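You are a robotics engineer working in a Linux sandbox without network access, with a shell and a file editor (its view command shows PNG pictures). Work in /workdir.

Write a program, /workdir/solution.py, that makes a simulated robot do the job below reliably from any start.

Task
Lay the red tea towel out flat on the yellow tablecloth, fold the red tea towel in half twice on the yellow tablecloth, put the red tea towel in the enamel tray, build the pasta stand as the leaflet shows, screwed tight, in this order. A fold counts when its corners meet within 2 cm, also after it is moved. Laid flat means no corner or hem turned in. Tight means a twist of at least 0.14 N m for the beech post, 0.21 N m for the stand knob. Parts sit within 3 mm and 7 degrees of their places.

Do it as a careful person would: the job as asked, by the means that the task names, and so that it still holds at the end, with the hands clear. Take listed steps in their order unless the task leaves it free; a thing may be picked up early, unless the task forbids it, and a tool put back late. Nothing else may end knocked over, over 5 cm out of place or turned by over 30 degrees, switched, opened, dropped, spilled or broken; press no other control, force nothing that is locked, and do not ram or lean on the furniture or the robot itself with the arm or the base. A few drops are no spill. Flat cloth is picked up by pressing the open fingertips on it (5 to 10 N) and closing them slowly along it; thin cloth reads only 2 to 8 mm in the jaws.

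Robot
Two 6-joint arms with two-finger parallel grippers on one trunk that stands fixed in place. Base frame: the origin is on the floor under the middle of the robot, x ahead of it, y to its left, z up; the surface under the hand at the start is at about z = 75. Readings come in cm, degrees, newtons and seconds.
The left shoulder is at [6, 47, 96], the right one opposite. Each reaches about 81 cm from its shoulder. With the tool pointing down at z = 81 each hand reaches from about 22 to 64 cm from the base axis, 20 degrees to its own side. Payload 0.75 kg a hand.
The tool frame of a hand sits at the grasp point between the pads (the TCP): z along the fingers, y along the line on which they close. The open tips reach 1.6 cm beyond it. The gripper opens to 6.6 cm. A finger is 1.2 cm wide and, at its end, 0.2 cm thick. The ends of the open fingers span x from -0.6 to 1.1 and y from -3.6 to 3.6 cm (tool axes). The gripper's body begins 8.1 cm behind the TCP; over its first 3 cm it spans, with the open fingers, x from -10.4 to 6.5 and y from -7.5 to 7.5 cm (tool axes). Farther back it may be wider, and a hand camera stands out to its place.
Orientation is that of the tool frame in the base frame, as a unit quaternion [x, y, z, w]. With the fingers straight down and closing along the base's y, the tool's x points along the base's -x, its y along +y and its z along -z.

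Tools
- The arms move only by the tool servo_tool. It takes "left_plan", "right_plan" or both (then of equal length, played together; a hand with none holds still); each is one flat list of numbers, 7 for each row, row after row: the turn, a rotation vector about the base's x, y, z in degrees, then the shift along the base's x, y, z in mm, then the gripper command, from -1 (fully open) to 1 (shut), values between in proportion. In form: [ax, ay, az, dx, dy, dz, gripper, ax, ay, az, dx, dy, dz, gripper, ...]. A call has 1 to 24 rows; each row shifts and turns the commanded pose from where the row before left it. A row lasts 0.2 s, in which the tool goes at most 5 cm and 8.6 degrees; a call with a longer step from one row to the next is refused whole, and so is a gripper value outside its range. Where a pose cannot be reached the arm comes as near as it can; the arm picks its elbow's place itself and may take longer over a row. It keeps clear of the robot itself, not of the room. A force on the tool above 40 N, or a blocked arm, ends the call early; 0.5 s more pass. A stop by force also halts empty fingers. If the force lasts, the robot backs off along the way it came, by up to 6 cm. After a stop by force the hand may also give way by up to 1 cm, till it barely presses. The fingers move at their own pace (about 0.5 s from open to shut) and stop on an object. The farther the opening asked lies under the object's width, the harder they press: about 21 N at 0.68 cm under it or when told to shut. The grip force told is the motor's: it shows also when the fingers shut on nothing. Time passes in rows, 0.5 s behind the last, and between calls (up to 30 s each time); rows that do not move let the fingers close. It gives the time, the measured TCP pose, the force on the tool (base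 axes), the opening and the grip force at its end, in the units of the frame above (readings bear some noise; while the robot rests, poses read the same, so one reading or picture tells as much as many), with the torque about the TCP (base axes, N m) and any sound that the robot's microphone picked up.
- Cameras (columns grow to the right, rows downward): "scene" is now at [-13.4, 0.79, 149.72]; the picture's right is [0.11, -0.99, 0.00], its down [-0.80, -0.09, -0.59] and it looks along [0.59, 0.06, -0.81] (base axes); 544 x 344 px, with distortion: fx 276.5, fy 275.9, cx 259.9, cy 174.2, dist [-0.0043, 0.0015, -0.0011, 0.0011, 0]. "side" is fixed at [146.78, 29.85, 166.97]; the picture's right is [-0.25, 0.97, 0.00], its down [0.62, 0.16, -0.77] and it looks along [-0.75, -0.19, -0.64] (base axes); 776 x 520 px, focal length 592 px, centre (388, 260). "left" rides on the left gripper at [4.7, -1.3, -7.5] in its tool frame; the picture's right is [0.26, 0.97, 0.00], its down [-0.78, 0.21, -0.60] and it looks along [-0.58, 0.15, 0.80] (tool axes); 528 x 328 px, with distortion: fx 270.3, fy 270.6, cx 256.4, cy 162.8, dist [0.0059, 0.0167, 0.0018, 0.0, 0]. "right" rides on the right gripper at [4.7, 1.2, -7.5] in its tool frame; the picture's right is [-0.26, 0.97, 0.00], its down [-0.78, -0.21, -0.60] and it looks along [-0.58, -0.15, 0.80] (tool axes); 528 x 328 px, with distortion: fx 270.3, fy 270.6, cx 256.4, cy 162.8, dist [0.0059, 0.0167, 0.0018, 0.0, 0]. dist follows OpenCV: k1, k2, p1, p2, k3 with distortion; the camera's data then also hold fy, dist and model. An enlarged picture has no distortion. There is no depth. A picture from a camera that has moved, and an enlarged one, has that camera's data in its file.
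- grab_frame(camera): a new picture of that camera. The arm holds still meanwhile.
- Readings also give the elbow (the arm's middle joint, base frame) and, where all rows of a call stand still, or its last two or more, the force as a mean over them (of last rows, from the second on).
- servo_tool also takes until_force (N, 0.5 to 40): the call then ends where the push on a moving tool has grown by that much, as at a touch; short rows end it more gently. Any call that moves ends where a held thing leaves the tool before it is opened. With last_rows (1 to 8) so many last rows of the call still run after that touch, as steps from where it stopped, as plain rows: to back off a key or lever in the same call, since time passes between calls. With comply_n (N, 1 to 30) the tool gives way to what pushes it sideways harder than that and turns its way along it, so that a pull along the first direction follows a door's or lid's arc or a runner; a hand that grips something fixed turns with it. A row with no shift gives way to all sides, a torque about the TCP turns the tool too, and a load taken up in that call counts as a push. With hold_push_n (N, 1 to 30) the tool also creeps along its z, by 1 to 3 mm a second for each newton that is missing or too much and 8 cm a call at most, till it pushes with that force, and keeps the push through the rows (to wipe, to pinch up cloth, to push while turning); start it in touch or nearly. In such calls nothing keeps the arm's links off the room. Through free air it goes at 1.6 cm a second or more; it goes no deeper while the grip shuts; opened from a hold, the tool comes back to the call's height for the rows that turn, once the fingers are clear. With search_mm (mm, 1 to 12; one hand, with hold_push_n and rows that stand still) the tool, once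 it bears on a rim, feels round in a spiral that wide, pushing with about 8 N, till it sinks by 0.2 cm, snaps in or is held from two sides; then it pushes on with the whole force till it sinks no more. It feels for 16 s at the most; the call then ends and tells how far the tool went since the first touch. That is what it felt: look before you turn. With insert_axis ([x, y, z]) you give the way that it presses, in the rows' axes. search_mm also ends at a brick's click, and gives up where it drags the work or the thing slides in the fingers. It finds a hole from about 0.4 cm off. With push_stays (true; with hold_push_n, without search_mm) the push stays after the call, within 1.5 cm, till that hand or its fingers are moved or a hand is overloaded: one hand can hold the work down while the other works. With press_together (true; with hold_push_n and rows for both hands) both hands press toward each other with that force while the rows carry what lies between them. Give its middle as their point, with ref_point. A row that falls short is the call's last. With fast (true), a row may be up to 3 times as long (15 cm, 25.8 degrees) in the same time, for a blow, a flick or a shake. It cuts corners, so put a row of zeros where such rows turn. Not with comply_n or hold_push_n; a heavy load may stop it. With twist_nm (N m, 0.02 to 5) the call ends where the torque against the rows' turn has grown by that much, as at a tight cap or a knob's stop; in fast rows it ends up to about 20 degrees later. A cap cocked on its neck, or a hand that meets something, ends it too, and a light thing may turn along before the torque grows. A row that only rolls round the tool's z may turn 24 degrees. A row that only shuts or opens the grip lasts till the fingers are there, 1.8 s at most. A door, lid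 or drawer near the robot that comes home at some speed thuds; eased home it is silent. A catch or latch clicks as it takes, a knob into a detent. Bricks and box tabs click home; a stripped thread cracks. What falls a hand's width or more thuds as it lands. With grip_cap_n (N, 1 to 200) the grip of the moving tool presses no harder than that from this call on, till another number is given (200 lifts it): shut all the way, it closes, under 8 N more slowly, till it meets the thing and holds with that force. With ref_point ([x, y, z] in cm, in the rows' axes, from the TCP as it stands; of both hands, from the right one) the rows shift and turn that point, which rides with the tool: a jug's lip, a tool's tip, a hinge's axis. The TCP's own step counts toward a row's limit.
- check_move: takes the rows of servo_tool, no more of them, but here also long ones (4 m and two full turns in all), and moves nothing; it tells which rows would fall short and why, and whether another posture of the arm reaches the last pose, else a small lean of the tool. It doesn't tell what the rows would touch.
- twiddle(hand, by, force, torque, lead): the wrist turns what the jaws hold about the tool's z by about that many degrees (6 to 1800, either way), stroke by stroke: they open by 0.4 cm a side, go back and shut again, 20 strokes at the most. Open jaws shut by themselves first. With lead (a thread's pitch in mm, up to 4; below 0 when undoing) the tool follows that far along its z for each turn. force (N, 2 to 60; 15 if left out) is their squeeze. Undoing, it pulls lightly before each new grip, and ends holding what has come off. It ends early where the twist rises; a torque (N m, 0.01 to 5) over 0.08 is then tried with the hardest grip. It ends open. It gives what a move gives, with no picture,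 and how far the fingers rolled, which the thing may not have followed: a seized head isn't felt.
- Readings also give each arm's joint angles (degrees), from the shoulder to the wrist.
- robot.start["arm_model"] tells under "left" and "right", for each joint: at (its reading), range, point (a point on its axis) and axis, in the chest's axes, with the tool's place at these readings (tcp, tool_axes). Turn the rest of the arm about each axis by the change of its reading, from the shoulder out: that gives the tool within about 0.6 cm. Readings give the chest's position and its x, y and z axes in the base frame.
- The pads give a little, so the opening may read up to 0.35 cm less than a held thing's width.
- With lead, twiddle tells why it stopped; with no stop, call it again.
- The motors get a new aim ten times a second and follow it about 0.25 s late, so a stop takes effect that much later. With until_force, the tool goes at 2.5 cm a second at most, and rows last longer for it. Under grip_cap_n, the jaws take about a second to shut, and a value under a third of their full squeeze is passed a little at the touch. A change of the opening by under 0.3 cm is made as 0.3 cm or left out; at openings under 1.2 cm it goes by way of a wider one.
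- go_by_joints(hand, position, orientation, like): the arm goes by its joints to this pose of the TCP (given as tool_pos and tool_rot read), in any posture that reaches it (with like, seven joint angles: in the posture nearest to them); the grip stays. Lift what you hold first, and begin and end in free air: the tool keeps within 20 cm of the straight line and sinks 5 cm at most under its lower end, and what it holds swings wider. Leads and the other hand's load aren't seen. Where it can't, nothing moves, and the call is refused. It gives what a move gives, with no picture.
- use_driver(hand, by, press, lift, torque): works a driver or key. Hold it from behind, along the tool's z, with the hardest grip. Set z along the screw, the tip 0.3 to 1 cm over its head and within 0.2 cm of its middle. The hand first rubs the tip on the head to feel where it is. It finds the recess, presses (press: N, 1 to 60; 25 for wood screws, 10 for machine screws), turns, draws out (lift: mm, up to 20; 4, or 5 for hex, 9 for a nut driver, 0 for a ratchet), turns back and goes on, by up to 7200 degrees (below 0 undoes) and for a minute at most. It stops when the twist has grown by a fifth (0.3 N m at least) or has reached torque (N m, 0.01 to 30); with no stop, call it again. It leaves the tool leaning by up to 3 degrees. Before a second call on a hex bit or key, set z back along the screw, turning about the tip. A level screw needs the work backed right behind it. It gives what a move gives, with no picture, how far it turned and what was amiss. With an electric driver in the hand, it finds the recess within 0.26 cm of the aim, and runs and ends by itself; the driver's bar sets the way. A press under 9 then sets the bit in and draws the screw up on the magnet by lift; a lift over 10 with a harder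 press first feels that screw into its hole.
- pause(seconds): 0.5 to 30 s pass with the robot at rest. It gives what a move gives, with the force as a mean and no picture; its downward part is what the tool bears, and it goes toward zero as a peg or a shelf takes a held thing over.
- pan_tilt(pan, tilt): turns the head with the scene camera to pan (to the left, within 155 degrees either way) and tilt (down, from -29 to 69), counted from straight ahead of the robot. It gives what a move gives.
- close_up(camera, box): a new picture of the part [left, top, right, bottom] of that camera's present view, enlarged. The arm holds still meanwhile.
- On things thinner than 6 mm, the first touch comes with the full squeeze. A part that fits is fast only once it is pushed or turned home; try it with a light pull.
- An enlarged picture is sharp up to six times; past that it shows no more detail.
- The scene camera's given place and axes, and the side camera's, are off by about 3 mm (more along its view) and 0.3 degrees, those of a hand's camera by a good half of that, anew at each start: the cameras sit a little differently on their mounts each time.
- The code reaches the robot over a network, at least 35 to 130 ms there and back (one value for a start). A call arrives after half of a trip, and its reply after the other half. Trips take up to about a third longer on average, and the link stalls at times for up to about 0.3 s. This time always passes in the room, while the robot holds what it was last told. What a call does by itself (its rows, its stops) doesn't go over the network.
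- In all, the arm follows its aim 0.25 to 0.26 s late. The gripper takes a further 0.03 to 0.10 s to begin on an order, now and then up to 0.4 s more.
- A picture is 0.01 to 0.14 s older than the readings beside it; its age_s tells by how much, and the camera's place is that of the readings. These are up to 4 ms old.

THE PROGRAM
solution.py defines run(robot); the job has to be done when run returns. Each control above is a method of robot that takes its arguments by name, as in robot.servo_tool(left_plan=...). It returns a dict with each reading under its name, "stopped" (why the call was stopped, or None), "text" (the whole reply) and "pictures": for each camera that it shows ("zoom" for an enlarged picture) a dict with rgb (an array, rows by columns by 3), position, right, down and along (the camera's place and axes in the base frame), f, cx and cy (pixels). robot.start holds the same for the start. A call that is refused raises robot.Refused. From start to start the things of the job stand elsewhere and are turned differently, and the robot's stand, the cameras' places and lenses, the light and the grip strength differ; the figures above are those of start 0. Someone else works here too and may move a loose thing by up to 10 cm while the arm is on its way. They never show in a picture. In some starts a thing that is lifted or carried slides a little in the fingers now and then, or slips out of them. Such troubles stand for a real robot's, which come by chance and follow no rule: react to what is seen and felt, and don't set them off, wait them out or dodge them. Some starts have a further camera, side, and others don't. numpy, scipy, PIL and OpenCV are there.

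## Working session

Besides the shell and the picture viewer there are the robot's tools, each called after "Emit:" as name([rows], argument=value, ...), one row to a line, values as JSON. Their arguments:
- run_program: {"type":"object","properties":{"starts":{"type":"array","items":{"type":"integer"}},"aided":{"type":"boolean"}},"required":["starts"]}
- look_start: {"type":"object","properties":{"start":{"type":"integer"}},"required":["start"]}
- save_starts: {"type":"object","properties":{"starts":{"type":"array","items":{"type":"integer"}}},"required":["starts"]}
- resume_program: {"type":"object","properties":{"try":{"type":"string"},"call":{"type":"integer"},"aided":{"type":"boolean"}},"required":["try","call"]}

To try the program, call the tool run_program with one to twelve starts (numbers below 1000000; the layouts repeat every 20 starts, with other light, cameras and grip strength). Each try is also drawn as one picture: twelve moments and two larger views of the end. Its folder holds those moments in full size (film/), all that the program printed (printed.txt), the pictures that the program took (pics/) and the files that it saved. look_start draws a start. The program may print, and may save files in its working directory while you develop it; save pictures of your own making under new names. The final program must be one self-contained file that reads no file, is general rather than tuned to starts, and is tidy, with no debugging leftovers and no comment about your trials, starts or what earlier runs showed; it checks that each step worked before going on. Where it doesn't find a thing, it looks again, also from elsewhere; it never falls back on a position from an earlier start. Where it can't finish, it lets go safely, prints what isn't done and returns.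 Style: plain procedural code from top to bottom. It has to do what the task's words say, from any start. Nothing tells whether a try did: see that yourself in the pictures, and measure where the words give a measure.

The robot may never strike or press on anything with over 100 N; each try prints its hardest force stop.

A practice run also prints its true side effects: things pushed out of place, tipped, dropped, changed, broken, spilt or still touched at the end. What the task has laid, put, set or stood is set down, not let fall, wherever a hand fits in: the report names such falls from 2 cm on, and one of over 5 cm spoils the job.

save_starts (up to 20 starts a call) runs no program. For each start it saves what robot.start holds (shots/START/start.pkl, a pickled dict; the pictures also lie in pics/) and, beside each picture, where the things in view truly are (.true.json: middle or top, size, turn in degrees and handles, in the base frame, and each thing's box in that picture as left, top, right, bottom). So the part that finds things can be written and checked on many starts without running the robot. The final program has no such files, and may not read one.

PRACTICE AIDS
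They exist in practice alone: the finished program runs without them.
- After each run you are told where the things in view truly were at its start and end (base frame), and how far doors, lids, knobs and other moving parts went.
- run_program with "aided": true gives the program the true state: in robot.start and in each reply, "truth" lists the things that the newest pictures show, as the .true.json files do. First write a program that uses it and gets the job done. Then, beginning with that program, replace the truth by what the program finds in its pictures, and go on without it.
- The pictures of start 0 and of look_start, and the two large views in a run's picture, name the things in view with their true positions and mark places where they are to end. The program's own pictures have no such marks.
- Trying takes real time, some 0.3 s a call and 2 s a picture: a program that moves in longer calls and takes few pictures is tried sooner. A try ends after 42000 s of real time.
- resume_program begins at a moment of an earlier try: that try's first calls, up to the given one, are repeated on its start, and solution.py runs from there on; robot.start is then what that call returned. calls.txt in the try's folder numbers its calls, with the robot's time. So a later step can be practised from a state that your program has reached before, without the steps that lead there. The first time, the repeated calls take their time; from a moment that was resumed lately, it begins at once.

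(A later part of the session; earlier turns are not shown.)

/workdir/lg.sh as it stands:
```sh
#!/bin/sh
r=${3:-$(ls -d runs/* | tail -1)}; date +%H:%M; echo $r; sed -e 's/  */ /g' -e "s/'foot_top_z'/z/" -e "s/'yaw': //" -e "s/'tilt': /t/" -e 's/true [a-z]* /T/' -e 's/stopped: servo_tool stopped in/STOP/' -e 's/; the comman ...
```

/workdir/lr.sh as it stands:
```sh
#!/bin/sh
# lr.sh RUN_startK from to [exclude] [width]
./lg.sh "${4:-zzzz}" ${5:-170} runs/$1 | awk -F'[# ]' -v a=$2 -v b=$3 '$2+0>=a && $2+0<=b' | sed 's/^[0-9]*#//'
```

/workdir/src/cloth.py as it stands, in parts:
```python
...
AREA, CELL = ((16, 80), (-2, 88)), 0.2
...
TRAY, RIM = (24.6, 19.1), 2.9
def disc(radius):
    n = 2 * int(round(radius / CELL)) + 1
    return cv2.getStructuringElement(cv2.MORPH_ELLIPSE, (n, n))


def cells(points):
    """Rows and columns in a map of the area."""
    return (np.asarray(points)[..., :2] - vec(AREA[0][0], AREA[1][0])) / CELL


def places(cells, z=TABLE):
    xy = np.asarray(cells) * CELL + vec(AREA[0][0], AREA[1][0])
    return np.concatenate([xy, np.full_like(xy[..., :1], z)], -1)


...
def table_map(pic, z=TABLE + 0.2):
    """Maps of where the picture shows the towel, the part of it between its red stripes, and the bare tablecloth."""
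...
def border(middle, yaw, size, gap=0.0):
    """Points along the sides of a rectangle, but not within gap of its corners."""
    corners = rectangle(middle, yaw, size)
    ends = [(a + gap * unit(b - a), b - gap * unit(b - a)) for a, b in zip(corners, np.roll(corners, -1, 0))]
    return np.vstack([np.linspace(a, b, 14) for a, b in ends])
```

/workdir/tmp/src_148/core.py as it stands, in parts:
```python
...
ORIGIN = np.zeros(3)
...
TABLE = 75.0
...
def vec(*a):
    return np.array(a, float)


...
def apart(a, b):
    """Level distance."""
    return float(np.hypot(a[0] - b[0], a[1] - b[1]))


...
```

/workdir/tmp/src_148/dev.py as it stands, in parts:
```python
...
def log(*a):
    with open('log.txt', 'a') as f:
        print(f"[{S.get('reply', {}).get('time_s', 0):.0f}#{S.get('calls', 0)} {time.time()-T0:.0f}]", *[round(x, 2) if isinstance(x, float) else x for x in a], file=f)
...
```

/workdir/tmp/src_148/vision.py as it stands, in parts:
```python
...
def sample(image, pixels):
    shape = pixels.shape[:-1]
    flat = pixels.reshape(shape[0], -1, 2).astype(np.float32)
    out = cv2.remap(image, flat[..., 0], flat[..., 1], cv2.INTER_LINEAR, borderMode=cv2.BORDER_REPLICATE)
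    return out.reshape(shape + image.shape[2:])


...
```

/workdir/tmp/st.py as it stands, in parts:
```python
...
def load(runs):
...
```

```bash
cd /workdir; cat src/cloth.py src/main.py src/t4.py src/x.py src/dev.py
```

```text
# ---------------------------------------------------------------- seeing the towel

AREA, CELL = ((16, 80), (-2, 88)), 0.2
TOWEL, STRIPE = (38.0, 28.0), 3.0
TRAY, RIM = (24.6, 19.1), 2.9


def disc(radius):
    n = 2 * int(round(radius / CELL)) + 1
    return cv2.getStructuringElement(cv2.MORPH_ELLIPSE, (n, n))


def cells(points):
    """Rows and columns in a map of the area."""
    return (np.asarray(points)[..., :2] - vec(AREA[0][0], AREA[1][0])) / CELL


def places(cells, z=TABLE):
    xy = np.asarray(cells) * CELL + vec(AREA[0][0], AREA[1][0])
    return np.concatenate([xy, np.full_like(xy[..., :1], z)], -1)


def largest(mask):
    """The outline of the largest patch of a map, as rows and columns."""
    outlines = cv2.findContours(mask.astype(np.uint8), cv2.RETR_EXTERNAL, cv2.CHAIN_APPROX_NONE)[0]
    return max(outlines, key=cv2.contourArea)[:, 0, ::-1] if outlines else np.zeros((0, 2), int)


def filled(outline, like):
    return cv2.fillPoly(np.zeros(like.shape[:2], np.uint8), [np.round(outline[:, ::-1]).astype(np.int32)], 1) > 0


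def tints(rgb, shown):
    """How much redder, bluer and lighter than the tablecloth each place is."""
    r, g, b = np.log(cv2.GaussianBlur(rgb.astype(np.float32) + 6, (0, 0), 0.7)).transpose(2, 0, 1)
    yellow = shown & (r - g < 0.35) & (g - b > 0.2) & (r > 4.7)
    return [c - np.median(c[yellow if yellow.any() else shown]) for c in (r - g, b - g, r)]


def table_map(pic, z=TABLE + 0.2):
    """Maps of where the picture shows the towel, the part of it between its red stripes, and the bare tablecloth."""
    rgb, _, shown = top_view(pic, z, CELL, AREA)
    redder, bluer, lighter = tints(rgb, shown)
    red = shown & (redder > 0.3) & (bluer > 0.12) & (lighter > -1.1)
    checks = largest(cv2.morphologyEx(red.astype(np.uint8), cv2.MORPH_CLOSE, disc(1.3)))
    towel = core = np.zeros_like(red)
    if len(checks) > 40:
        core = filled(checks, red)
        near = cv2.dilate(core.astype(np.uint8), disc(1.8)) > 0
        usual = np.median(bluer[core])
        pale = (bluer > 0.55 * usual) & (bluer < usual + 0.09) & (lighter > -0.33)
        towel = filled(largest(cv2.morphologyEx((core | near & pale).astype(np.uint8), cv2.MORPH_OPEN, disc(0.2))), red)
    bare = shown & (abs(redder) < 0.2) & (bluer < 0.13 + 0.25 * np.minimum(lighter, 0))
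    return dict(towel=towel, checks=core, bare=bare, shown=shown, tints=(redder, bluer, lighter))


def four_corners(outline):
    """The four points of an outline that span the most of it, counter-clockwise from above."""
    hull = outline[ConvexHull(outline).vertices].astype(float)
    gap = hull[None] - hull[:, None]
    side = gap[:, :, None, 0] * gap[:, None, :, 1] - gap[:, :, None, 1] * gap[:, None, :, 0]
    a, c = np.unravel_index(np.argmax(side.max(2) - side.min(2)), side.shape[:2])
    return hull[[a, side[a, c].argmin(), c, side[a, c].argmax()]]


def corner_at(outline, guess, a, b):
    """The corner near guess whose edges leave it along a and b, and how much of its tip is missing; or None."""
    near = outline[np.linalg.norm(outline - guess, axis=1) < 10]
    if len(near) < 30:
        return None
    tip, sides = near[np.argmin(near @ (a + b))], []
    for along, inward in ((a, b), (b, a)):
        far, off = (outline - tip) @ along, (outline - tip) @ inward
        on = (far > 3) & (far < 8) & (abs(off) < 3)
        if on.sum() < 12:
            return None
        slope, first = np.polyfit(far[on], off[on], 1)
        sides.append((tip + first * inward, along + slope * inward))
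    (p, u), (q, v) = sides
    corner = p + u * np.linalg.lstsq(np.c_[u, -v], q - p, rcond=None)[0][0]
    return corner, np.linalg.norm(near - corner, axis=1).min()


def sharp_corners(outline, corners):
    """The corners of a four-sided outline more exactly, and the most that is missing of their tips."""
    found = [corner_at(outline, corners[k], unit(corners[k - 1] - corners[k]), unit(corners[k - 3] - corners[k])) or (corners[k], 9.0) for k in range(4)]
    return np.array([p if cut < 2 else corner for (p, cut), corner in zip(found, corners)]), max(cut for _, cut in found)


def sides_of(corners):
    return np.linalg.norm(np.roll(corners, -1, 0) - corners, axis=1)


def edge_at(outline, point, inward):
    """Where the line through point along inward enters the outline."""
    along = ((outline - point) @ inward)[abs((outline - point) @ np.cross(UP, inward)) < 0.8]
    need(len(along), "the towel's edge is not to be seen")
    return point + along.min() * inward


def stripes_at(m, edge, inward, deep):
    """How the towel's stripes lie that deep inside a point of its edge: a complex number that turns once as they shift inward by one."""
    off, red = places(np.argwhere(m["towel"]), edge[2]) - edge, m["tints"][0][m["towel"]]
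    weights = np.exp(-np.sum((off - deep * inward) ** 2, 1) / 2.9)
    return np.average((red - np.average(red, weights=weights)) * np.exp(2j * np.pi * (off @ inward) / STRIPE), weights=weights)


def stripes_along(towel, k):
    """The same for the whole edge of the flat towel that begins at its corner k."""
    a, b = towel["corners"][k:k + 2]
    inward = np.cross(UP, unit(b - a))
    return np.mean([stripes_at(towel["map"], edge_at(towel["outline"], point, inward), inward, 2) for point in np.linspace(a, b, 10)[1:-1]])


def step_in(m, tint, axis, box):
    """Where along that axis within the box a tint rises the most."""
    seen = cv2.erode((m["shown"] & ~m["towel"]).astype(np.uint8), disc(1.0)) > 0
    (top, left), (bottom, right) = cells(box).astype(int)
    steps = (cv2.Sobel(cv2.GaussianBlur(tint, (0, 0), 1.5), -1, axis, 1 - axis) * seen)[top:bottom, left:right]
    return box[0][axis] + CELL * np.argmax(steps.mean(1 - axis))


def free_area(m):
    """Where the table begins along x, and where the board with the stand's parts ends along y."""
    _, bluer, lighter = m["tints"]
    return step_in(m, lighter, 0, ((17, 8), (30, 60))) + 0.3, step_in(m, lighter / 3 - bluer, 1, ((30, -1), (56, 20))) + 0.3


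def rim_near(blue, outline):
    """How well the tray's rim fits the blue places round that outline, and the tray's middle and the way its length points."""
    box = cv2.boxPoints(cv2.minAreaRect(outline.astype(np.float32)))
    best = at_height(places(box.mean(0)), TABLE), wrap(bearing(max(box[1] - box[0], box[2] - box[1], key=norm)) - 45, 180) + 45
    for step in (0.5, 0.15):
        line = np.arange(-6, 7) * step
        tries = [(best[0] + vec(x, y, 0), best[1] + 2 * a) for x in line for y in line for a in line[::2]]
        scores = sample(cv2.GaussianBlur(blue, (0, 0), 0.8 * step / CELL), cells([border(*t, TRAY, 2) for t in tries])[..., ::-1]).mean(1)
        best = tries[np.argmax(scores)]
    return scores.max(), best


def tray_in(pic):
    """The middle of the tray, empty or with the towel in it, and the way its length points; or None."""
    m = table_map(pic, TABLE + RIM)
    redder, bluer, lighter = m["tints"]
    white = m["shown"] & (bluer > 0.2) & (redder < 0.02) & (lighter > -0.45) & ~m["towel"]
    found = [(0.04, None)]
    for dish in (white.astype(np.uint8), cv2.morphologyEx((white | m["towel"]).astype(np.uint8), cv2.MORPH_CLOSE, disc(1.5))):
        outline = largest(cv2.morphologyEx(dish, cv2.MORPH_OPEN, disc(1.5)))
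        if len(outline) > 200 and (filled(outline, white) & white).sum() > 60 / CELL ** 2:
            blue = bluer - redder - lighter / 3
            found.append(rim_near(np.clip(blue - np.median(blue[filled(outline, white) & white]), 0, 0.3) * ~m["towel"], outline))
    log('rim', [round(float(f[0]), 3) for f in found])
    return max(found, key=lambda f: f[0])[1]


def rectangle(middle, yaw, size):
    """Corners counter-clockwise from the near right one."""
    return middle + np.array([a * size[0] * heading(yaw) + b * size[1] * heading(yaw + 90) for a, b in ((-1, -1), (1, -1), (1, 1), (-1, 1))]) / 2


def border(middle, yaw, size, gap=0.0):
    """Points along the sides of a rectangle, but not within gap of its corners."""
    corners = rectangle(middle, yaw, size)
    ends = [(a + gap * unit(b - a), b - gap * unit(b - a)) for a, b in zip(corners, np.roll(corners, -1, 0))]
    return np.vstack([np.linspace(a, b, 14) for a, b in ends])




# ---------------------------------------------------------------- the job

def get_ready():
    """Finds the stand's parts, and learns from looking at them where each arm truly is."""
    mount_cameras(S["robot"].start)
    survey()
    for hand in HANDS:
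        calibrate(hand, VIEWS[hand])
        log(hand, S['errors'][hand])
        park(hand)
    checkpoint('cal')


def give_up():
    """Sets down what the hands hold, and takes them clear."""
    for hand in HANDS:
        try:
            if S["grip"][hand] < S["opening"][hand] - 0.08 and tips(hand)[2] > TABLE + 2 and S["held"].get(hand, [""])[0] != "stand":
                shift(hand, (TABLE + 2 - tips(hand)[2]) * UP, until_force=12)
            let_go(hand, width=OPEN)
            park(hand, height=min(pose(hand)[0][2] + 6, TABLE + 40))
        except Failed as problem:
            print(f"The {hand} hand stays where it is: {problem}.")


def run(robot):
    setup(robot)
    steps = {get_ready: "finding the things", tidy_towel: "laying the towel flat, folding it twice and putting it in the tray", build_stand: "building the pasta stand"}
    for step, what in list(steps.items()):
        try:
            step()
            del steps[step]
        except Failed as problem:
            log('FAILED', problem); checkpoint('failed')
            print(f"Gave up {what}, because {problem}.")
            give_up()
        if get_ready in steps:
            break
    print(f"Not done: {'; '.join(steps.values())}." if steps else "The folded towel is in the tray and the pasta stand is built.")
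LIMIT = 2700
def build_stand(): pass
K = START % 20 + 10 * (START // 20 % 2)
SQUEEZE = (8, 12)[K % 2]
_attempt = attempt
def attempt(step, *a, tries=3):
    if step is fold_and_stow:
        log('VARIANT', SQUEEZE)
        for k in range(2):
            try: step(); log('PASS ok')
            except Failed as e: log('PASS failed', e)
            errs('PASS')
        return
    return _attempt(step, *a, tries=7 if step is lay_flat else tries)
_checkpoint = checkpoint
def checkpoint(name): _checkpoint(name + 'b' * (S.get('leeway', 0) > 0.05))
_see_layers = see_layers
def see_layers(corner, inward, beside, fold):
    c, short, over = r = _see_layers(corner, inward, beside, fold)
    t = tc(); t = t[np.argsort(np.linalg.norm(t - c, axis=1))[:2 * fold]] if S['leeway'] > 0.05 else t[np.linalg.norm(t - c, axis=1) < 9]
    if S['leeway'] > 0.05 or fold == 1: t = t[np.argsort(t[:, 2])]
    if len(t): log('OVERLAP %d short %4.1f over %4.1f' % (fold, short, over), 'in', ((t - c) @ inward).round(1), 'side', ((t - c) @ beside).round(1), 'z', (t - c)[:, 2].round(1), 'W%.1f' % max(norm(a - b) for a in t for b in t))
    return r
_even_up = even_up
def even_up(*a):
    log('EVEN', a, _even_up(*a)); return True
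OFF = vec(0.4, 0.25, 0)
def tc():
    t = truth('tea towel'); c = np.array(t['own_corners'])[[1, 2, 3, 0]] + OFF
    return c
def tw(name, seen=None, side=False):
    if side: sv(name)
    try:
        t = truth('tea towel'); c = tc()
        log(name, *[' '.join(f'{v:.1f}' for v in p) + ' |' for p in c], 'open', t['lies_open'], 'top', t['top_z'], '' if seen is None else 'seen ' + ' '.join('-' if p is None else '(%.1f %.1f)' % tuple((p[0] if isinstance(p, tuple) else p)[:2]) for p in seen))
    except Exception as e: log(name, 'no truth', seen)
def errs(name, pairs=((0, 1), (3, 2), (0, 3), (1, 2), (0, 2), (1, 3))):
    t = tc(); log('   ERR', name, *[f"{a}{b}:{np.linalg.norm(t[a] - t[b]):.1f}({(t[a] - t[b])[0]:.1f},{(t[a] - t[b])[1]:.1f})" for a, b in pairs])
def sv(name):
    if not S.get('noside'):
        try: dump(f"pic_{S['calls']+1:04d}_{name}_s", call('close_up', camera='side', box=[330, 130, 690, 371])['pictures']['zoom']['rgb'])
        except Exception as e: log(e)
def hs(name=''):
    log('   ', name, *[f"{h} {tips(h).round(1)} t{np.degrees(pose(h)[1][2, 1]):.2f} o{S['opening'][h]} F{S['force'][h].round(1)}" for h in S.get('hs', HANDS)])
def fresh(robot):
    old = pickle.loads(zlib.decompress(base64.b64decode(STATE)))
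    setup(robot); mount_cameras(robot.start)
    for k in ('errors', 'mount', 'parts'): S[k] = old[k]
    follow(lines({'left': [(shoulder('left') + vec(27, 12, 3), tool(20))], 'right': [(shoulder('right') + vec(22, 33, 3), tool(50))]}, 4.5)); point_head(8, 50)
def again(robot, calls):
    # resume at any call: calibration from the stored state, readings from robot.start
    resume(robot); note(robot.start); S['calls'] = calls
    for h in HANDS:
        S['slack'][h] = np.zeros(6); S['grip'][h] = 0 if S['opening'][h] < 1.5 else S['opening'][h]
def tp(name):
    if name == 'rod':
        h = truth('hub'); rods = [o for o in S['truth'] if 'rod' in o['name'] and o['centre'][2] > 80]
        return h and log('   rods', *[f"{bearing(vec(*o['centre']) - h['centre']):.0f}:{ROD + FACE - apart(o['centre'], h['centre']):.2f}/{o['tilt']}" for o in rods])
    for o in S['truth']:
        if name in o['name']: log('   true', o['name'], np.array(o['centre']) + OFF, {k: v for k, v in o.items() if k not in ('name', 'centre', 'size', 'box')})
def sz(name, p, r=15):
    try:
        c = prepared(call('grab_frame', camera='side')['pictures']['side']) if 'side' not in S['lens'] else S['lens']['side']
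        S['lens']['side'] = c; u = project(c, p); w = max(r * c['f'] / norm(p - c['eye']), 44)
        dump(f"pic_{S['calls']+1:04d}_{name}_s", call('close_up', camera='side', box=[int(u[0] - 1.49 * w), int(u[1] - w), int(u[0] + 1.49 * w), int(u[1] + w)])['pictures']['zoom']['rgb'])
    except Exception as e: log(e)
def text(r): log('   |', ' '.join(l for l in r['text'].split('\n') if not any(k in l for k in ('_tool_', 'elbow', 'joint', 'chest', 'head pan', 'time_s', 'right_')))[:600])
def errs(name):
    t = tc(); d = {(a, b): t[a] - t[b] for a, b in ((0, 1), (3, 2), (0, 3), (1, 2), (0, 2), (1, 3))}
    d = {k: v for k, v in d.items() if norm(v) < 12}; w = max([norm(v) for v in d.values()] + [0]); name += " W%.1f" % w; d = {k: v for k, v in d.items() if len(d) < 6 or k[0] == 0}
    if d: log('   ERR', name, *[f"{a}{b}:{norm(v):.1f}({v[0]:.1f},{v[1]:.1f},{v[2]:.1f})" for (a, b), v in d.items()])
def film(*names):
    global tw
    tw0 = tw
    def tw(name, *a):
        tw0(name, *a)
        if name in names: look('scene', box_corners((18, 42), (11, 47), (TABLE - 3, TABLE + 3)))
import os
try: START = int(os.getcwd().split('start')[-1])
except ValueError: START = 0
def peek(on):
    if on: look('left')
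def views(corner, yaw):
    # the corner stack from two sides
    for a in (-50, -110):
        R = tool(yaw + a); p = at_height(corner, TABLE + 6.5) + 0.0 * heading(yaw + a)
        travel({'left': fingertips('left', p, 5, yaw + a, 0)}, TABLE + 7, opening=OPEN); look('left'); tw('before')
_run = run
def run(robot):
    try: _run(robot)
    except Exception as e: log('CRASH', traceback.format_exc() if 'time limit' not in str(e) else e); print('CRASH', str(e)[:80])


import pickle, base64, zlib, traceback, time
np.set_printoptions(precision=2, suppress=True, linewidth=200)
T0 = time.time()
def log(*a):
    with open('log.txt', 'a') as f:
        print(f"[{S.get('reply', {}).get('time_s', 0):.0f}#{S.get('calls', 0)} {time.time()-T0:.0f}]", *[round(x, 2) if isinstance(x, float) else x for x in a], file=f)
def lean_copy(x):
    if isinstance(x, dict):
        return {k: lean_copy(v) for k, v in x.items() if k not in ('robot', 'pictures', 'truth') and not isinstance(k, tuple) and not (k == 'rgb' and 'eye' in x)}
    if isinstance(x, list): return [lean_copy(v) for v in x]
    return x
def checkpoint(name):
    pickle.dump(lean_copy(S), open(f'cp_{name}.pkl', 'wb')); log('checkpoint', name)
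def dump(name, x):
    pickle.dump(x, open(name + '.pkl', 'wb'))
LIMIT = 900
_call = call
def call(name, **args):
    if time.time() - T0 > LIMIT: checkpoint('limit'); raise RuntimeError('time limit')
    r = _call(name, **args)
    S['calls'] = S.get('calls', 0) + 1
    if 'truth' in r: S['truth'] = r['truth']
    if r.get('stopped'): log('  stopped:', name, str(r['stopped'])[:150])
    return r
def truth(name=None):
    t = S['truth']; t = t['things'] if isinstance(t, dict) else t
    return t if name is None else next((o for o in t if name in o['name']), None)
def resume(robot):
    if not STATE: return False
    S.clear(); S.update(pickle.loads(zlib.decompress(base64.b64decode(STATE)))); S['robot'] = robot
    S.setdefault('held', {}); S.setdefault('built', []); S.setdefault('filled', []); S.setdefault('strays', set()); S.setdefault('aim', {h: forward(h, S['q'][h] + S['slack'][h])[1] for h in HANDS})
    return True
def keep(name, pic):
    dump(f"pic_{S['calls']:04d}_{name}", {k: v for k, v in pic.items() if not isinstance(k, tuple)})
    return pic
_look = look
def look(camera, *a, **k):
    return keep(camera, _look(camera, *a, **k))
_follow = follow
def follow(ways, *a, **k):
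    before = {h: (S['q'][h].copy(), S['slack'][h].copy()) for h in ways}
    r = _follow(ways, *a, **k)
    with open('moves.pkl', 'ab') as f:
        pickle.dump((S['calls'], before, {h: np.array(w) for h, w in ways.items()}, {h: (S['q'][h], S['slack'][h], S['force'][h], r[h + '_moment']) for h in ways}, k), f)
    return r
def text2(r):
    for l in r['text'].split('\n'):
        if any(k in l.lower() for k in ('sound', 'click', 'crack', 'thud', 'heard')): log('   |', l[:200])
def begin(robot, hands=HANDS):
    if resume(robot): return
    setup(robot); mount_cameras(robot.start); survey()
    log({k: v[0] for k, v in S['parts'].items()})
    for hand in hands:
        r = calibrate(hand, VIEWS[hand]); log(hand, len(r) // 6, S['errors'][hand], float(np.sqrt((r ** 2).mean())))
        park(hand)
    checkpoint('cal')
```

```bash
cd /workdir; cat tmp/vv.py; cat tmp/L.py; ls runs/151_start130 | head -40; ./lr.sh 151_start130 40 80
```

```text
# vv.py COLS W run:pattern ... : raw pictures of several runs
import sys,pickle,glob,numpy as np,cv2,os
os.path.exists("/workdir/tmp/m.png") and os.remove("/workdir/tmp/m.png")
cols,W=int(sys.argv[1]),int(sys.argv[2]);ims=[]
for a in sys.argv[3:]:
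    r,n,*sl=a.split(':',2);fs=sorted(glob.glob(f'/workdir/runs/{r}*/pic_*{n}.pkl'))
    for f in eval(f"fs[{sl[0]}]") if sl else fs:
        p=pickle.load(open(f,'rb'));p=p['rgb'] if isinstance(p,dict) else p
        im=cv2.resize(np.ascontiguousarray(p[...,::-1]).astype(np.uint8),(W,int(W*.64)),interpolation=cv2.INTER_AREA);cv2.putText(im,r+' '+os.path.basename(f)[4:-4],(4,14),0,.5,(255,0,0));ims.append(im)
while len(ims)%cols: ims.append(ims[0]*0)
cv2.imwrite('/workdir/tmp/m.png',np.vstack([np.hstack(ims[i:i+cols]) for i in range(0,len(ims),cols)]))
import sys,pickle,glob,numpy as np,cv2
sys.path.append('/workdir/tmp'); import u
ns=u.lib('core','vision','parts','cloth','towel','stand'); ns['log']=lambda *a:None
np.set_printoptions(precision=2,suppress=True,linewidth=200)
globals().update({k:v for k,v in ns.items() if not k.startswith('__')})
def state(run,cp):
    S.clear(); S.update(pickle.load(open(f'/workdir/runs/{run}/cp_{cp}.pkl','rb')))
def picture(run,name):
    return pickle.load(open(sorted(glob.glob(f'/workdir/runs/{run}/pic_{name}*.pkl'))[0],'rb'))
calls.txt
cp_cal.pkl
cp_towelb.pkl
film
film.png
log.txt
moves.pkl
pic_0004_scene.pkl
pic_0005_scene.pkl
pic_0006_scene.pkl
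pic_0007_scene.pkl
pic_0008_scene.pkl
pic_0009_scene.pkl
pic_0010_scene.pkl
pic_0011_scene.pkl
pic_0012_scene.pkl
pic_0014_left.pkl
pic_0016_left.pkl
pic_0018_left.pkl
pic_0020_left.pkl
pic_0022_left.pkl
pic_0024_left.pkl
pic_0026_left.pkl
pic_0030_right.pkl
pic_0032_right.pkl
pic_0034_right.pkl
pic_0036_right.pkl
pic_0039_right.pkl
pic_0042_right.pkl
pic_0045_right.pkl
pic_0048_scene.pkl
pic_0049_scene.pkl
pic_0051_scene.pkl
pic_0058_scene.pkl
pic_0059_scene.pkl
pic_0061_scene.pkl
pic_0067_scene.pkl
pic_0068_scene.pkl
pic_0070_scene.pkl
pic_0076_scene.pkl
45 right [1.03 -0.24 -0.34 -3.24 -0.64 2.94 -0.35 -0.11 -0.01 -0.16 0.55 -0.25 0.12 0.08]
46 checkpoint cal
48 edge 21.9 6.1
48 VARIANT 8
49 rim [0.04, 0.251, 0.254]
49 tray (array([41.23, 46.53, 75.]), np.float64(4.236389636993408))
51 vacated 0.0
58 rim [0.04, 0.129, 0.144]
58 tray (array([53.36, 66.03, 75.]), np.float64(86.83878326416016))
58 AGAIN the tray did not come along
59 rim [0.04, 0.132, 0.143]
59 tray (array([53.21, 66.18, 75.]), np.float64(88.03878326416016))
61 vacated 0.0
67 rim [0.04, 0.247, 0.248]
67 tray (array([52.73, 47.63, 75.]), np.float64(91.08092498779297))
67 AGAIN the tray did not come along
68 rim [0.04, 0.248, 0.252]
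68 tray (array([52.68, 47.63, 75.]), np.float64(91.19349670410156))
70 vacated 0.0
76 rim [0.04, 0.143, 0.151]
76 tray (array([52.94, 66.79, 75.]), np.float64(89.81407928466797))
76 PASS failed the tray did not come along
77 rim [0.04, 0.143, 0.15]
77 tray (array([52.94, 66.79, 75.]), np.float64(89.81407928466797))
79 vacated 0.0
```

```bash
cd /workdir; sed -n 150,417p src/core.py
```

```text
def posture(hand, p, R):
    """Joint angles with the elbow up and the wrist bent down for a tool pose, or None."""
    m = S["model"][hand]
    way = bearing(p - 20 * R[:, 2] - shoulder(hand))
    base = m["at"][0] + wrap(way - bearing(m["point"][4] - m["point"][1])) * np.sign(m["axis"][0][2])
    seeds = [vec(base, 25, 70, 0, 70, roll) for roll in range(-150, 151, 30)]
    q, reached = inverse(hand, p, R, min(seeds, key=lambda s: norm(rotvec(forward(hand, s)[1] @ R.T))))
    return q if reached and q[2] > 24 and q[4] > 12 and abs(q[3]) < 110 else None


def setup(robot):
    start = robot.start
    S.clear()
    S.update(robot=robot, model={}, errors={}, mount={}, lens={}, q={}, slack={}, grip={}, opening={}, force={}, sights={}, held={},
             built=[], filled=[], strays=set())
    origin, axes = vec(*start["chest position"]), np.array(start["chest axes"], float).T
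    for hand in HANDS:
        m = start["arm_model"][hand]
        S["model"][hand] = dict(
            at=vec(*m["at"])[JOINTS], range=np.array(m["range"])[JOINTS],
            point=np.array(m["point"])[JOINTS] @ axes.T + origin, axis=unit(np.array(m["axis"])[JOINTS] @ axes.T),
            tcp=axes @ m["tcp"] + origin, axes=Rotation.from_matrix(axes @ np.array(m["tool_axes"]).T).as_matrix())
        S["errors"][hand], S["slack"][hand], S["sights"][hand] = np.zeros(14), np.zeros(6), []
        S["grip"][hand] = start[hand + "_opening"]
    note(start)
    S["aim"] = {hand: forward(hand, S["q"][hand])[1] for hand in HANDS}


def note(reply):
    """Keeps the readings of a reply; the joint angles are sharpened by the finer tool readings."""
    for hand in HANDS:
        if hand + "_tool_pos" in reply:
            q = vec(*reply[hand + "_joint angles"])[JOINTS]
            p, R, J = forward(hand, q)
            e = np.r_[reply[hand + "_tool_pos"] - p, rotvec(Rotation.from_quat(reply[hand + "_tool_rot"]).as_matrix() @ R.T)]
            weight = vec(5, 5, 5, 1, 1, 1)
            J = J * weight[:, None]
            S["q"][hand] = q + np.linalg.solve(J.T @ J + np.eye(6), J.T @ (e * weight))
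            S["opening"][hand] = reply[hand + "_opening"]
            S["force"][hand] = vec(*reply.get(hand + "_mean force", reply[hand + "_contact_force"]))
            S["reply"] = reply
    return reply


def track(reply, args):
    """Follows how the tools are told to stand; a stop sets the aim of both arms to where they are."""
    for hand in HANDS:
        for turn in np.reshape(args.get(hand + "_plan", []), (-1, 7))[:, :3]:
            S["aim"][hand] = rot(turn) @ S["aim"][hand]
        if reply.get("stopped"):
            S["aim"][hand], S["slack"][hand] = forward(hand, S["q"][hand])[1], np.zeros(6)
    return reply


def call(name, **args):
    try:
        return track(note(getattr(S["robot"], name)(**args)), args)
    except S["robot"].Refused as problem:
        raise Failed(f"the robot refused a call ({problem})") from problem


def pose(hand):
    return actual(hand, S["q"][hand])[:2]


# ---------------------------------------------------------------- moving

def row(a, b, opening, share=1.0):
    """A row of servo_tool that goes that share of the way from the aim a to the aim b."""
    turn, shift = rotvec(b[1] @ a[1].T), 10 * (b[0] - a[0])
    return [float(v) for v in (*turn * share, *shift * share, np.clip(1 - 2 * opening / OPEN, -1, 1))]


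def still(openings):
    """Rows in which only the fingers move."""
    return sum((row((ORIGIN, LEVEL), (ORIGIN, LEVEL), opening) for opening in openings), [])


def go_to(hand, q):
    """Takes the arm to these joint angles by its joints; after this it is known exactly how the tool is aimed."""
    p, R, _ = forward(hand, q - SAG)
    call("go_by_joints", hand=hand, position=p.tolist(), orientation=Rotation.from_matrix(R).as_quat().tolist(), like=np.insert(q, 2, 0).tolist())
    S["aim"][hand], S["slack"][hand] = R, np.zeros(6)


def follow(ways, openings=None, rest=1, free=True, **options):
    """Takes the arms along ways, {hand: [joint angles, ...]}, in step, leading each joint by its friction.

    With free false, what an arm falls short of its way is remembered as the push that it keeps up.
    """
    S["grip"].update(openings or {})
    targets, runs, plans, size = {}, {}, {hand: [] for hand in ways}, 3 if options.get("fast") else 1
    for hand, way in ways.items():
        q, slack, run = S["q"][hand], S["slack"][hand], np.zeros(6)
        targets[hand] = [q + slack]
        for k, step in enumerate(way):
            slack = np.clip(np.clip(slack, -PLAY, PLAY) + PLAY * (step - q) / 0.03, -PLAY, PLAY)
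            targets[hand] += [q + slack] * (k == 0) + [step + slack]
            q, run = step, run * (run * (step - q) >= 0) + step - q
        runs[hand] = run
    aims = {hand: [forward(hand, q) for q in qs] for hand, qs in targets.items()}
    if all(abs(qs[1] - qs[0]).max() < 0.5 for qs in targets.values()):
        aims = {hand: poses[:1] + poses[2:] for hand, poses in aims.items()}
    for k in range(1, min(map(len, aims.values()))):
        whole = [row(poses[k - 1], poses[k], 0) for poses in aims.values()]
        n = int(max(max(norm(r[:3]) / 8.4, norm(r[3:6]) / 49) for r in whole) / size) + 1
        for hand, poses in aims.items():
            plans[hand] += row(poses[k - 1], poses[k], S["grip"][hand], 1 / n) * n
    plans = {hand + "_plan": rows + still([S["grip"][hand]] * rest) for hand, rows in plans.items()}
    for first in range(0, min(map(len, plans.values())), 24 * 7):
        reply = call("servo_tool", **{name: rows[first:first + 24 * 7] for name, rows in plans.items()}, **options)
        if reply["stopped"]:
            break
    for hand, run in runs.items():
        slack = targets[hand][-1] - S["q"][hand]
        followed = (abs(run) > 0.7) | ((S["q"][hand] - ways[hand][-1] + run) * np.sign(run) > 0.1) & (abs(run) > 0.03)
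        if not reply["stopped"]:
            S["slack"][hand] = np.where(followed, PLAY * np.sign(run), np.clip(slack, -PLAY, PLAY)) if free else slack
        if S["q"][hand][2] < 17:  # a straight elbow might go on to bend the wrong way
            log('STRAIGHT', hand, S["q"][hand], ways[hand][-1])
            go_to(hand, ways[hand][-1] + max(32 - ways[hand][-1][2], 0) * vec(0, -0.5, 1, 0, -0.5, 0))
    return reply


def lines(paths, step=3.0):
    """Joint angles along straight lines from where the tools are through their poses, {hand: [(p, R), ...]}, in step."""
    paths = {hand: [pose(hand), *poses] for hand, poses in paths.items()}
    ways = {hand: [S["q"][hand]] for hand in paths}
    for leg in range(1, min(map(len, paths.values()))):
        legs = {hand: (*path[leg - 1], path[leg][0] - path[leg - 1][0], rotvec(path[leg][1] @ path[leg - 1][1].T)) for hand, path in paths.items()}
        n = int(max(max(norm(by) / step, norm(turn) / min(max(7.5, 1.6 * step), 4 * step)) for _, _, by, turn in legs.values())) + 1
        for hand, (p, R, by, turn) in legs.items():
            for k in range(1, n + 1):
                q, reached = inverse(hand, p + by * k / n, rot(turn * k / n) @ R, ways[hand][-1])
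                if not reached and norm(actual(hand, q)[0] - p - by * k / n) > 0.7:
                    raise Failed(f"the {hand} arm does not reach {np.round(p + by).tolist()}")
                ways[hand].append(q)
    return {hand: way[1:] for hand, way in ways.items()}


def carry(paths, step=2.5, least=0.08, **options):
    """Takes what the hands hold along their paths, and tells whether they still hold it."""
    ways = lines(paths, step)
    for _ in range(4):
        stopped = follow(ways, **options)["stopped"]
        if not stopped or min(S["opening"][hand] for hand in ways) < least:
            break
        done = int(np.argmin(sum(np.linalg.norm(np.array(way) - S["q"][hand], axis=1) for hand, way in ways.items())))
        ways = {hand: way[min(done + 1, len(way) - 1):] for hand, way in ways.items()}
    return min(S["opening"][hand] for hand in ways) >= least


def straight(hand, poses, step=3.0):
    return lines({hand: poses}, step)[hand]


def move(hand, p, R=None, step=3.0, opening=None, **options):
    R = pose(hand)[1] if R is None else R
    return follow({hand: straight(hand, [(np.array(p, float), R)], step)}, None if opening is None else {hand: opening}, **options)


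def shift(hand, by, **options):
    return move(hand, pose(hand)[0] + by, **options)


def drawn_in(hand, p, R, spare=1.0):
    """The point p, drawn level toward the shoulder as far as it takes to reach it."""
    arm = p - 20 * R[:, 2] - shoulder(hand)
    room = np.sqrt((REACH - spare) ** 2 - arm[2] ** 2)
    return p - at_height(arm, 0) * max(0, 1 - room / apart(arm, ORIGIN))


def column(hand, q, height, step):
    """Joint angles that take the tool straight up from where it is at q to height."""
    p, R, _ = actual(hand, q)
    way = [q]
    for z in np.linspace(p[2], height, int(max(height - p[2], 0) / step + 0.9) + 1)[1:]:
        way.append(inverse(hand, drawn_in(hand, at_height(p, z), R), R, way[-1])[0])
    return way


def route(hand, p, R, height, step):
    """Joint angles that take the tool up to height, across by the joints, and down to the pose."""
    goal = posture(hand, np.array(p, float), R)
    if goal is None:
        raise Failed(f"the {hand} arm does not reach {np.round(p).tolist()}")
    way, down = column(hand, S["q"][hand], height, step), column(hand, goal, height, step)[::-1]
    q0, a, b = way[-1], actual(hand, way[-1])[0], actual(hand, down[0])[0]
    n = int(max(1.2 * norm(b - a) / step, abs(down[0] - q0).max() / (2 * step))) + 1
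    for k in range(1, n + 1):
        q = q0 + (down[0] - q0) * k / n
        here, axes, _ = actual(hand, q)
        way.append(inverse(hand, at_height(here, max(here[2], a[2] + (b[2] - a[2]) * k / n)), axes, q)[0])
    return way[1:] + down[1:]


def together(ways, openings=None, **options):
    """Follows ways of unequal length."""
    n = max(map(len, ways.values()))
    return follow({hand: way + way[-1:] * (n - len(way)) for hand, way in ways.items()}, openings, **options)


def travel(goals, height=0.0, step=4.5, opening=None, **options):
    """Takes the tools through free air, at height or above, to their poses, {hand: (p, R)}."""
    openings = None if opening is None else dict.fromkeys(goals, opening)
    reply = together({hand: route(hand, p, R, height, step) for hand, (p, R) in goals.items()}, openings, **options)
    need(not reply["stopped"], "an arm was stopped on its way")


def rise(hands, height, step=4.0, **options):
    return together({hand: column(hand, S["q"][hand], height, step) for hand in hands}, **options)


def settle(hand, p, R, within=0.06, point=ORIGIN, tries=6, along=ORIGIN):
    """Brings the tool, and most exactly its point (tool axes), to the pose against the joints' friction; errors along matter less."""
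    scale = LEVEL - 0.75 * np.outer(along, along)
    for _ in range(tries):
        here, axes, J = actual(hand, S["q"][hand])
        off, turned = p + R @ point - here - axes @ point, rotvec(R @ axes.T)
        if norm(scale @ off) < within and norm(turned) < 0.6 + 3 * within:
            return True
        if norm(off) > 0.8 or norm(turned) > 2:
            move(hand, p, R, step=0.8)
            continue
        J = np.vstack([scale @ (J[:3] + np.radians(np.cross(J[3:].T, axes @ point)).T), 0.06 * J[3:]])
        wanted, best = np.r_[scale @ off, 0.06 * turned], None
        for choice in range(1, 64):
            used = np.array([choice >> j & 1 for j in range(6)], bool)
            step = np.zeros(6)
            step[used] = np.linalg.lstsq(J[:, used], wanted, rcond=None)[0]
            doubt = 0.04 + np.maximum(0.14 - abs(step), 0) + 0.08 * abs(np.sign(step) * PLAY - S["slack"][hand])
            cost = norm(J @ step - wanted) ** 2 + norm(doubt * used * np.linalg.norm(J, axis=0)) ** 2
            if best is None or cost < best[0]:
                best = cost, step
        follow({hand: [S["q"][hand] + best[1]]})
    return False


def reach(goals, within=0.4, step=3.0, **options):
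    """Moves straight to the poses, {hand: (p, R)}, and moves on if the soft joints leave a tool short of its pose."""
    for _ in range(3):
        reply = follow(lines({hand: [goal] for hand, goal in goals.items()}, step), **options)
        goals = {hand: goal for hand, goal in goals.items() if norm(pose(hand)[0] - goal[0]) > within}
        if reply["stopped"] or not goals:
            break
    return reply


def pushed(hand, way):
    """Notes that the joints are loaded by a push of the tool along way."""
    torque = actual(hand, S["q"][hand])[2][:3].T @ unit(way)
    S["slack"][hand] = PLAY * np.clip(torque / 0.1, -1, 1)


def bias(hand, push):
    """Takes the lead out of the joints and sets their aims so that the tool pushes with that force where it is."""
    q = S["q"][hand]
    aim = q + actual(hand, q)[2][:3].T @ push / STIFFNESS
    rows = row(forward(hand, q + S["slack"][hand]), forward(hand, aim), S["grip"][hand])
    if not call("servo_tool", **{hand + "_plan": rows})["stopped"]:
        S["slack"][hand] = aim - S["q"][hand]


def grip(hand, opening, **options):
    """Moves only the fingers, and returns the opening that they reach."""
    S["grip"][hand] = opening
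    call("servo_tool", **{hand + "_plan": still([opening] * 2)}, **options)
    return S["opening"][hand]
```

```bash
cd /workdir; grep -h -E "^\[[0-9]+#(5[0-9]|6[0-2]) .*(tray \(|rim)" runs/151_start1{30,31,32,33,34,35,37,39,61,62}/log.txt | cut -c1-120 | head -30; python3 tmp/vv.py 3 520 151_start130:0058_scene 151_start134:005[6-9]_scene:0:1 151_start135:005[6-9]_scene:0:1 151_start161:005[6-9]_scene:0:1  151_start137:005[6-9]_scene:0:1 151_start139:005[6-9]_scene:0:1
```

```text
[110#58 143] rim [0.04, 0.129, 0.144]
[110#58 143] tray (array([53.36, 66.03, 75.  ]), np.float64(86.83878326416016))
[110#59 145] rim [0.04, 0.132, 0.143]
[110#59 145] tray (array([53.21, 66.18, 75.  ]), np.float64(88.03878326416016))
[114#58 156] rim [0.04, 0.17, 0.263]
[114#58 156] tray (array([53.56, 61.9 , 75.  ]), np.float64(86.44515075683594))
[98#50 128] rim [0.04, 0.271, 0.052]
[98#50 128] tray (array([39.2 , 44.55, 75.  ]), np.float64(0.6))
[116#59 151] rim [0.04, 0.181, 0.27]
[116#59 151] tray (array([52.7 , 60.64, 75.  ]), np.float64(88.35484924316407))
[113#58 145] rim [0.04, 0.26, 0.261]
[113#58 145] tray (array([53.4 , 61.48, 75.  ]), np.float64(87.54695281982421))
[112#58 156] rim [0.04, 0.149, 0.149]
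[112#58 156] tray (array([54.45, 69.  , 75.  ]), np.float64(82.26923065185547))
[112#59 157] rim [0.04, 0.149, 0.149]
[112#59 157] tray (array([54.41, 68.89, 75.  ]), np.float64(82.34668273925782))
[110#57 142] rim [0.04, 0.238, 0.239]
[110#57 142] tray (array([53.67, 61.76, 75.  ]), np.float64(86.8929656982422))
[110#58 154] rim [0.04, 0.134, 0.135]
[110#58 154] tray (array([54.03, 65.34, 75.  ]), np.float64(87.73154907226562))
[110#59 156] rim [0.04, 0.135, 0.136]
[110#59 156] tray (array([54.03, 65.34, 75.  ]), np.float64(87.13154907226563))
[111#58 153] rim [0.04, 0.17, 0.175]
[111#58 153] tray (array([52.73, 71.05, 75.  ]), np.float64(88.63775939941407))
[111#59 154] rim [0.04, 0.171, 0.175]
[111#59 154] tray (array([52.78, 71.05, 75.  ]), np.float64(88.43775939941406))
[113#58 155] rim [0.04, 0.127, 0.128]
[113#58 155] tray (array([56.16, 68.99, 75.  ]), np.float64(75.5248794555664))
[113#59 156] rim [0.04, 0.127, 0.128]
[113#59 156] tray (array([56.16, 69.  , 75.  ]), np.float64(75.47119140625))
```

View /workdir/tmp/m.png

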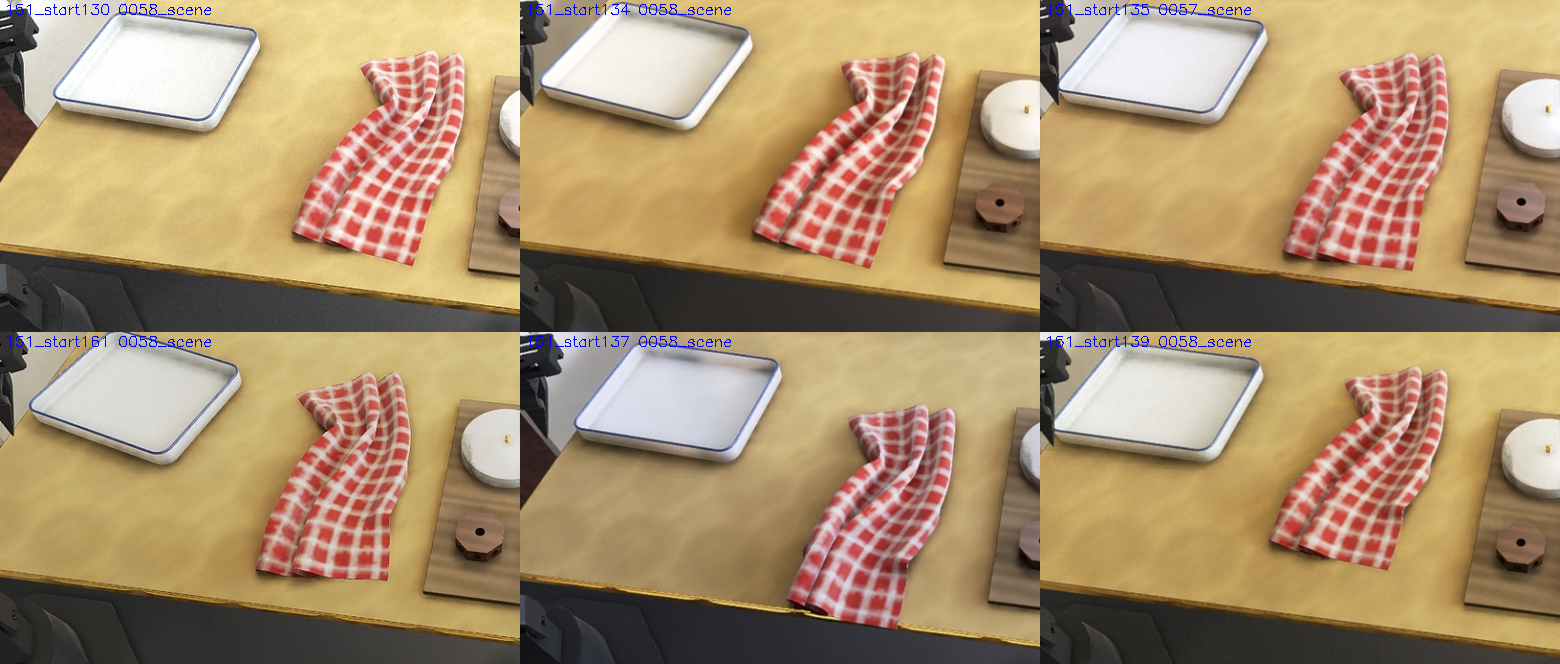

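```bash
cd /workdir; cat > tmp/tr.py <<'E'
from L import *
import re,time,os
def tray_new(pic):
    m = table_map(pic, TABLE + RIM)
    redder, bluer, lighter = m["tints"]
    blue = cv2.morphologyEx(bluer - redder - lighter / 3, cv2.MORPH_TOPHAT, disc(0.8))
    blue = np.minimum(blue, 0.2) * (m["shown"] & ~m["towel"] & (bluer > 0.2) & (cv2.dilate(lighter, disc(0.8)) > -0.6))
    tries = []
    for yaw in range(-45, 135, 3):
        rim = np.zeros((161, 161), np.float32)
        rim[tuple(np.round(80 + border(ORIGIN, yaw, TRAY, 2)[:, :2] / CELL).astype(int).T)] = 1
        tries.append((places(cv2.minMaxLoc(cv2.filter2D(cv2.GaussianBlur(blue, (0, 0), 2), -1, rim, borderType=cv2.BORDER_CONSTANT))[3][::-1]), yaw))
    for blur in (2, 0.6):
        scores = sample(cv2.GaussianBlur(blue, (0, 0), blur), cells([border(*t, TRAY, 2) for t in tries])[..., ::-1]).mean(1)
        best, line = tries[np.argmax(scores)], np.arange(-4, 5) * 0.12
        tries = [(best[0] + vec(x, y, 0), best[1] + 5 * a) for x in line for y in line for a in line]
    return scores.max(), best
n=0
for d in sorted(glob.glob('/workdir/runs/151_*'))+sorted(glob.glob('/workdir/runs/14[0-9]_*'))[::7]:
    if not os.path.exists(d+'/log.txt'): continue
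    seen=set()
    for l in open(d+'/log.txt'):
        m=re.match(r'\[\d+#(\d+) \d+\] tray (.*)',l)
        if m:
            fs=glob.glob(d+'/pic_%04d_scene.pkl'%int(m[1]))
            key=m[2][:12]
            if not fs or key in seen: continue
            seen.add(key)
            pic=pickle.load(open(fs[0],'rb'));t=time.time();s,b=tray_new(pic);t=time.time()-t
            old=[float(x) for x in re.findall(r'-?\d+\.\d*',m[2].replace('float64',''))]
            n+=1
            if not old or apart(old[:3],b[0])>0.3 or abs(old[-1]-b[1])>1.5 or s<0.1: print(os.path.basename(d),m[1],round(float(s),3),b[0][:2],round(b[1],1),np.round(old,1),round(t,2))
print(n)
E
cd tmp; python3 tr.py
```

```text
151_start130 58 0.185 [52.8  56.12] 87.0 [53.4 66.  75.  86.8] 0.53
151_start130 59 0.185 [52.8  56.12] 87.0 [53.2 66.2 75.  88. ] 0.54
151_start130 76 0.185 [52.8  56.32] 89.4 [52.9 66.8 75.  89.8] 0.51
151_start131 421 0.181 [53.48 61.92] 86.4 [53.9 68.  75.  86.8] 0.5
151_start134 58 0.168 [53.4 61.4] 81.6 [54.4 69.  75.  82.3] 0.53
151_start134 76 0.174 [53.6  62.08] 89.4 [53.7 69.5 75.  89.8] 0.53
151_start134 94 0.173 [53.68 62.2 ] 88.8 [53.8 69.7 75.  89.4] 0.51
151_start135 395 0.182 [53.72 61.8 ] 87.0 [53.8 64.  75.  86.9] 0.5
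151_start137 58 0.189 [53.6 56.4] 87.0 [54.  65.3 75.  87.7] 0.52
151_start137 76 0.189 [53.4 56.2] 88.8 [53.5 65.4 75.  89.2] 0.53
151_start137 94 0.19 [53.6 56. ] 88.8 [53.7 66.6 75.  90.4] 0.49
151_start139 58 0.177 [52.52 62.2 ] 88.2 [52.7 71.  75.  88.6] 0.51
151_start139 76 0.181 [52.6 61.6] 89.4 [52.7 69.2 75.  89.9] 0.51
151_start161 58 0.168 [54.  60.4] 76.2 [56.2 69.  75.  75.5] 0.52
151_start161 63 0.168 [54.  60.4] 76.2 [55.8 67.8 75.  76.1] 0.52
151_start161 79 0.168 [54.  60.4] 76.2 [55.9 67.8 75.  75.5] 0.51
151_start161 87 0.168 [54.  60.4] 76.2 [56.2 68.8 75.  74.9] 0.52
151_start162 58 0.169 [53.4 57.8] 72.6 [54.7 68.6 75.  85.9] 0.49
151_start162 63 0.169 [53.4 57.8] 72.6 [56.1 66.6 75.  73.5] 0.49
151_start162 67 0.169 [53.4 57.8] 72.6 [55.  68.6 75.  84.1] 0.5
151_start162 71 0.169 [53.4 57.8] 72.6 [54.5 68.6 75.  86.5] 0.53
151_start162 79 0.168 [53.4 57.8] 72.6 [54.5 67.3 75.  84.6] 0.51
151_start162 83 0.169 [53.4 57.8] 72.6 [54.3 67.2 75.  84.5] 0.5
87
```

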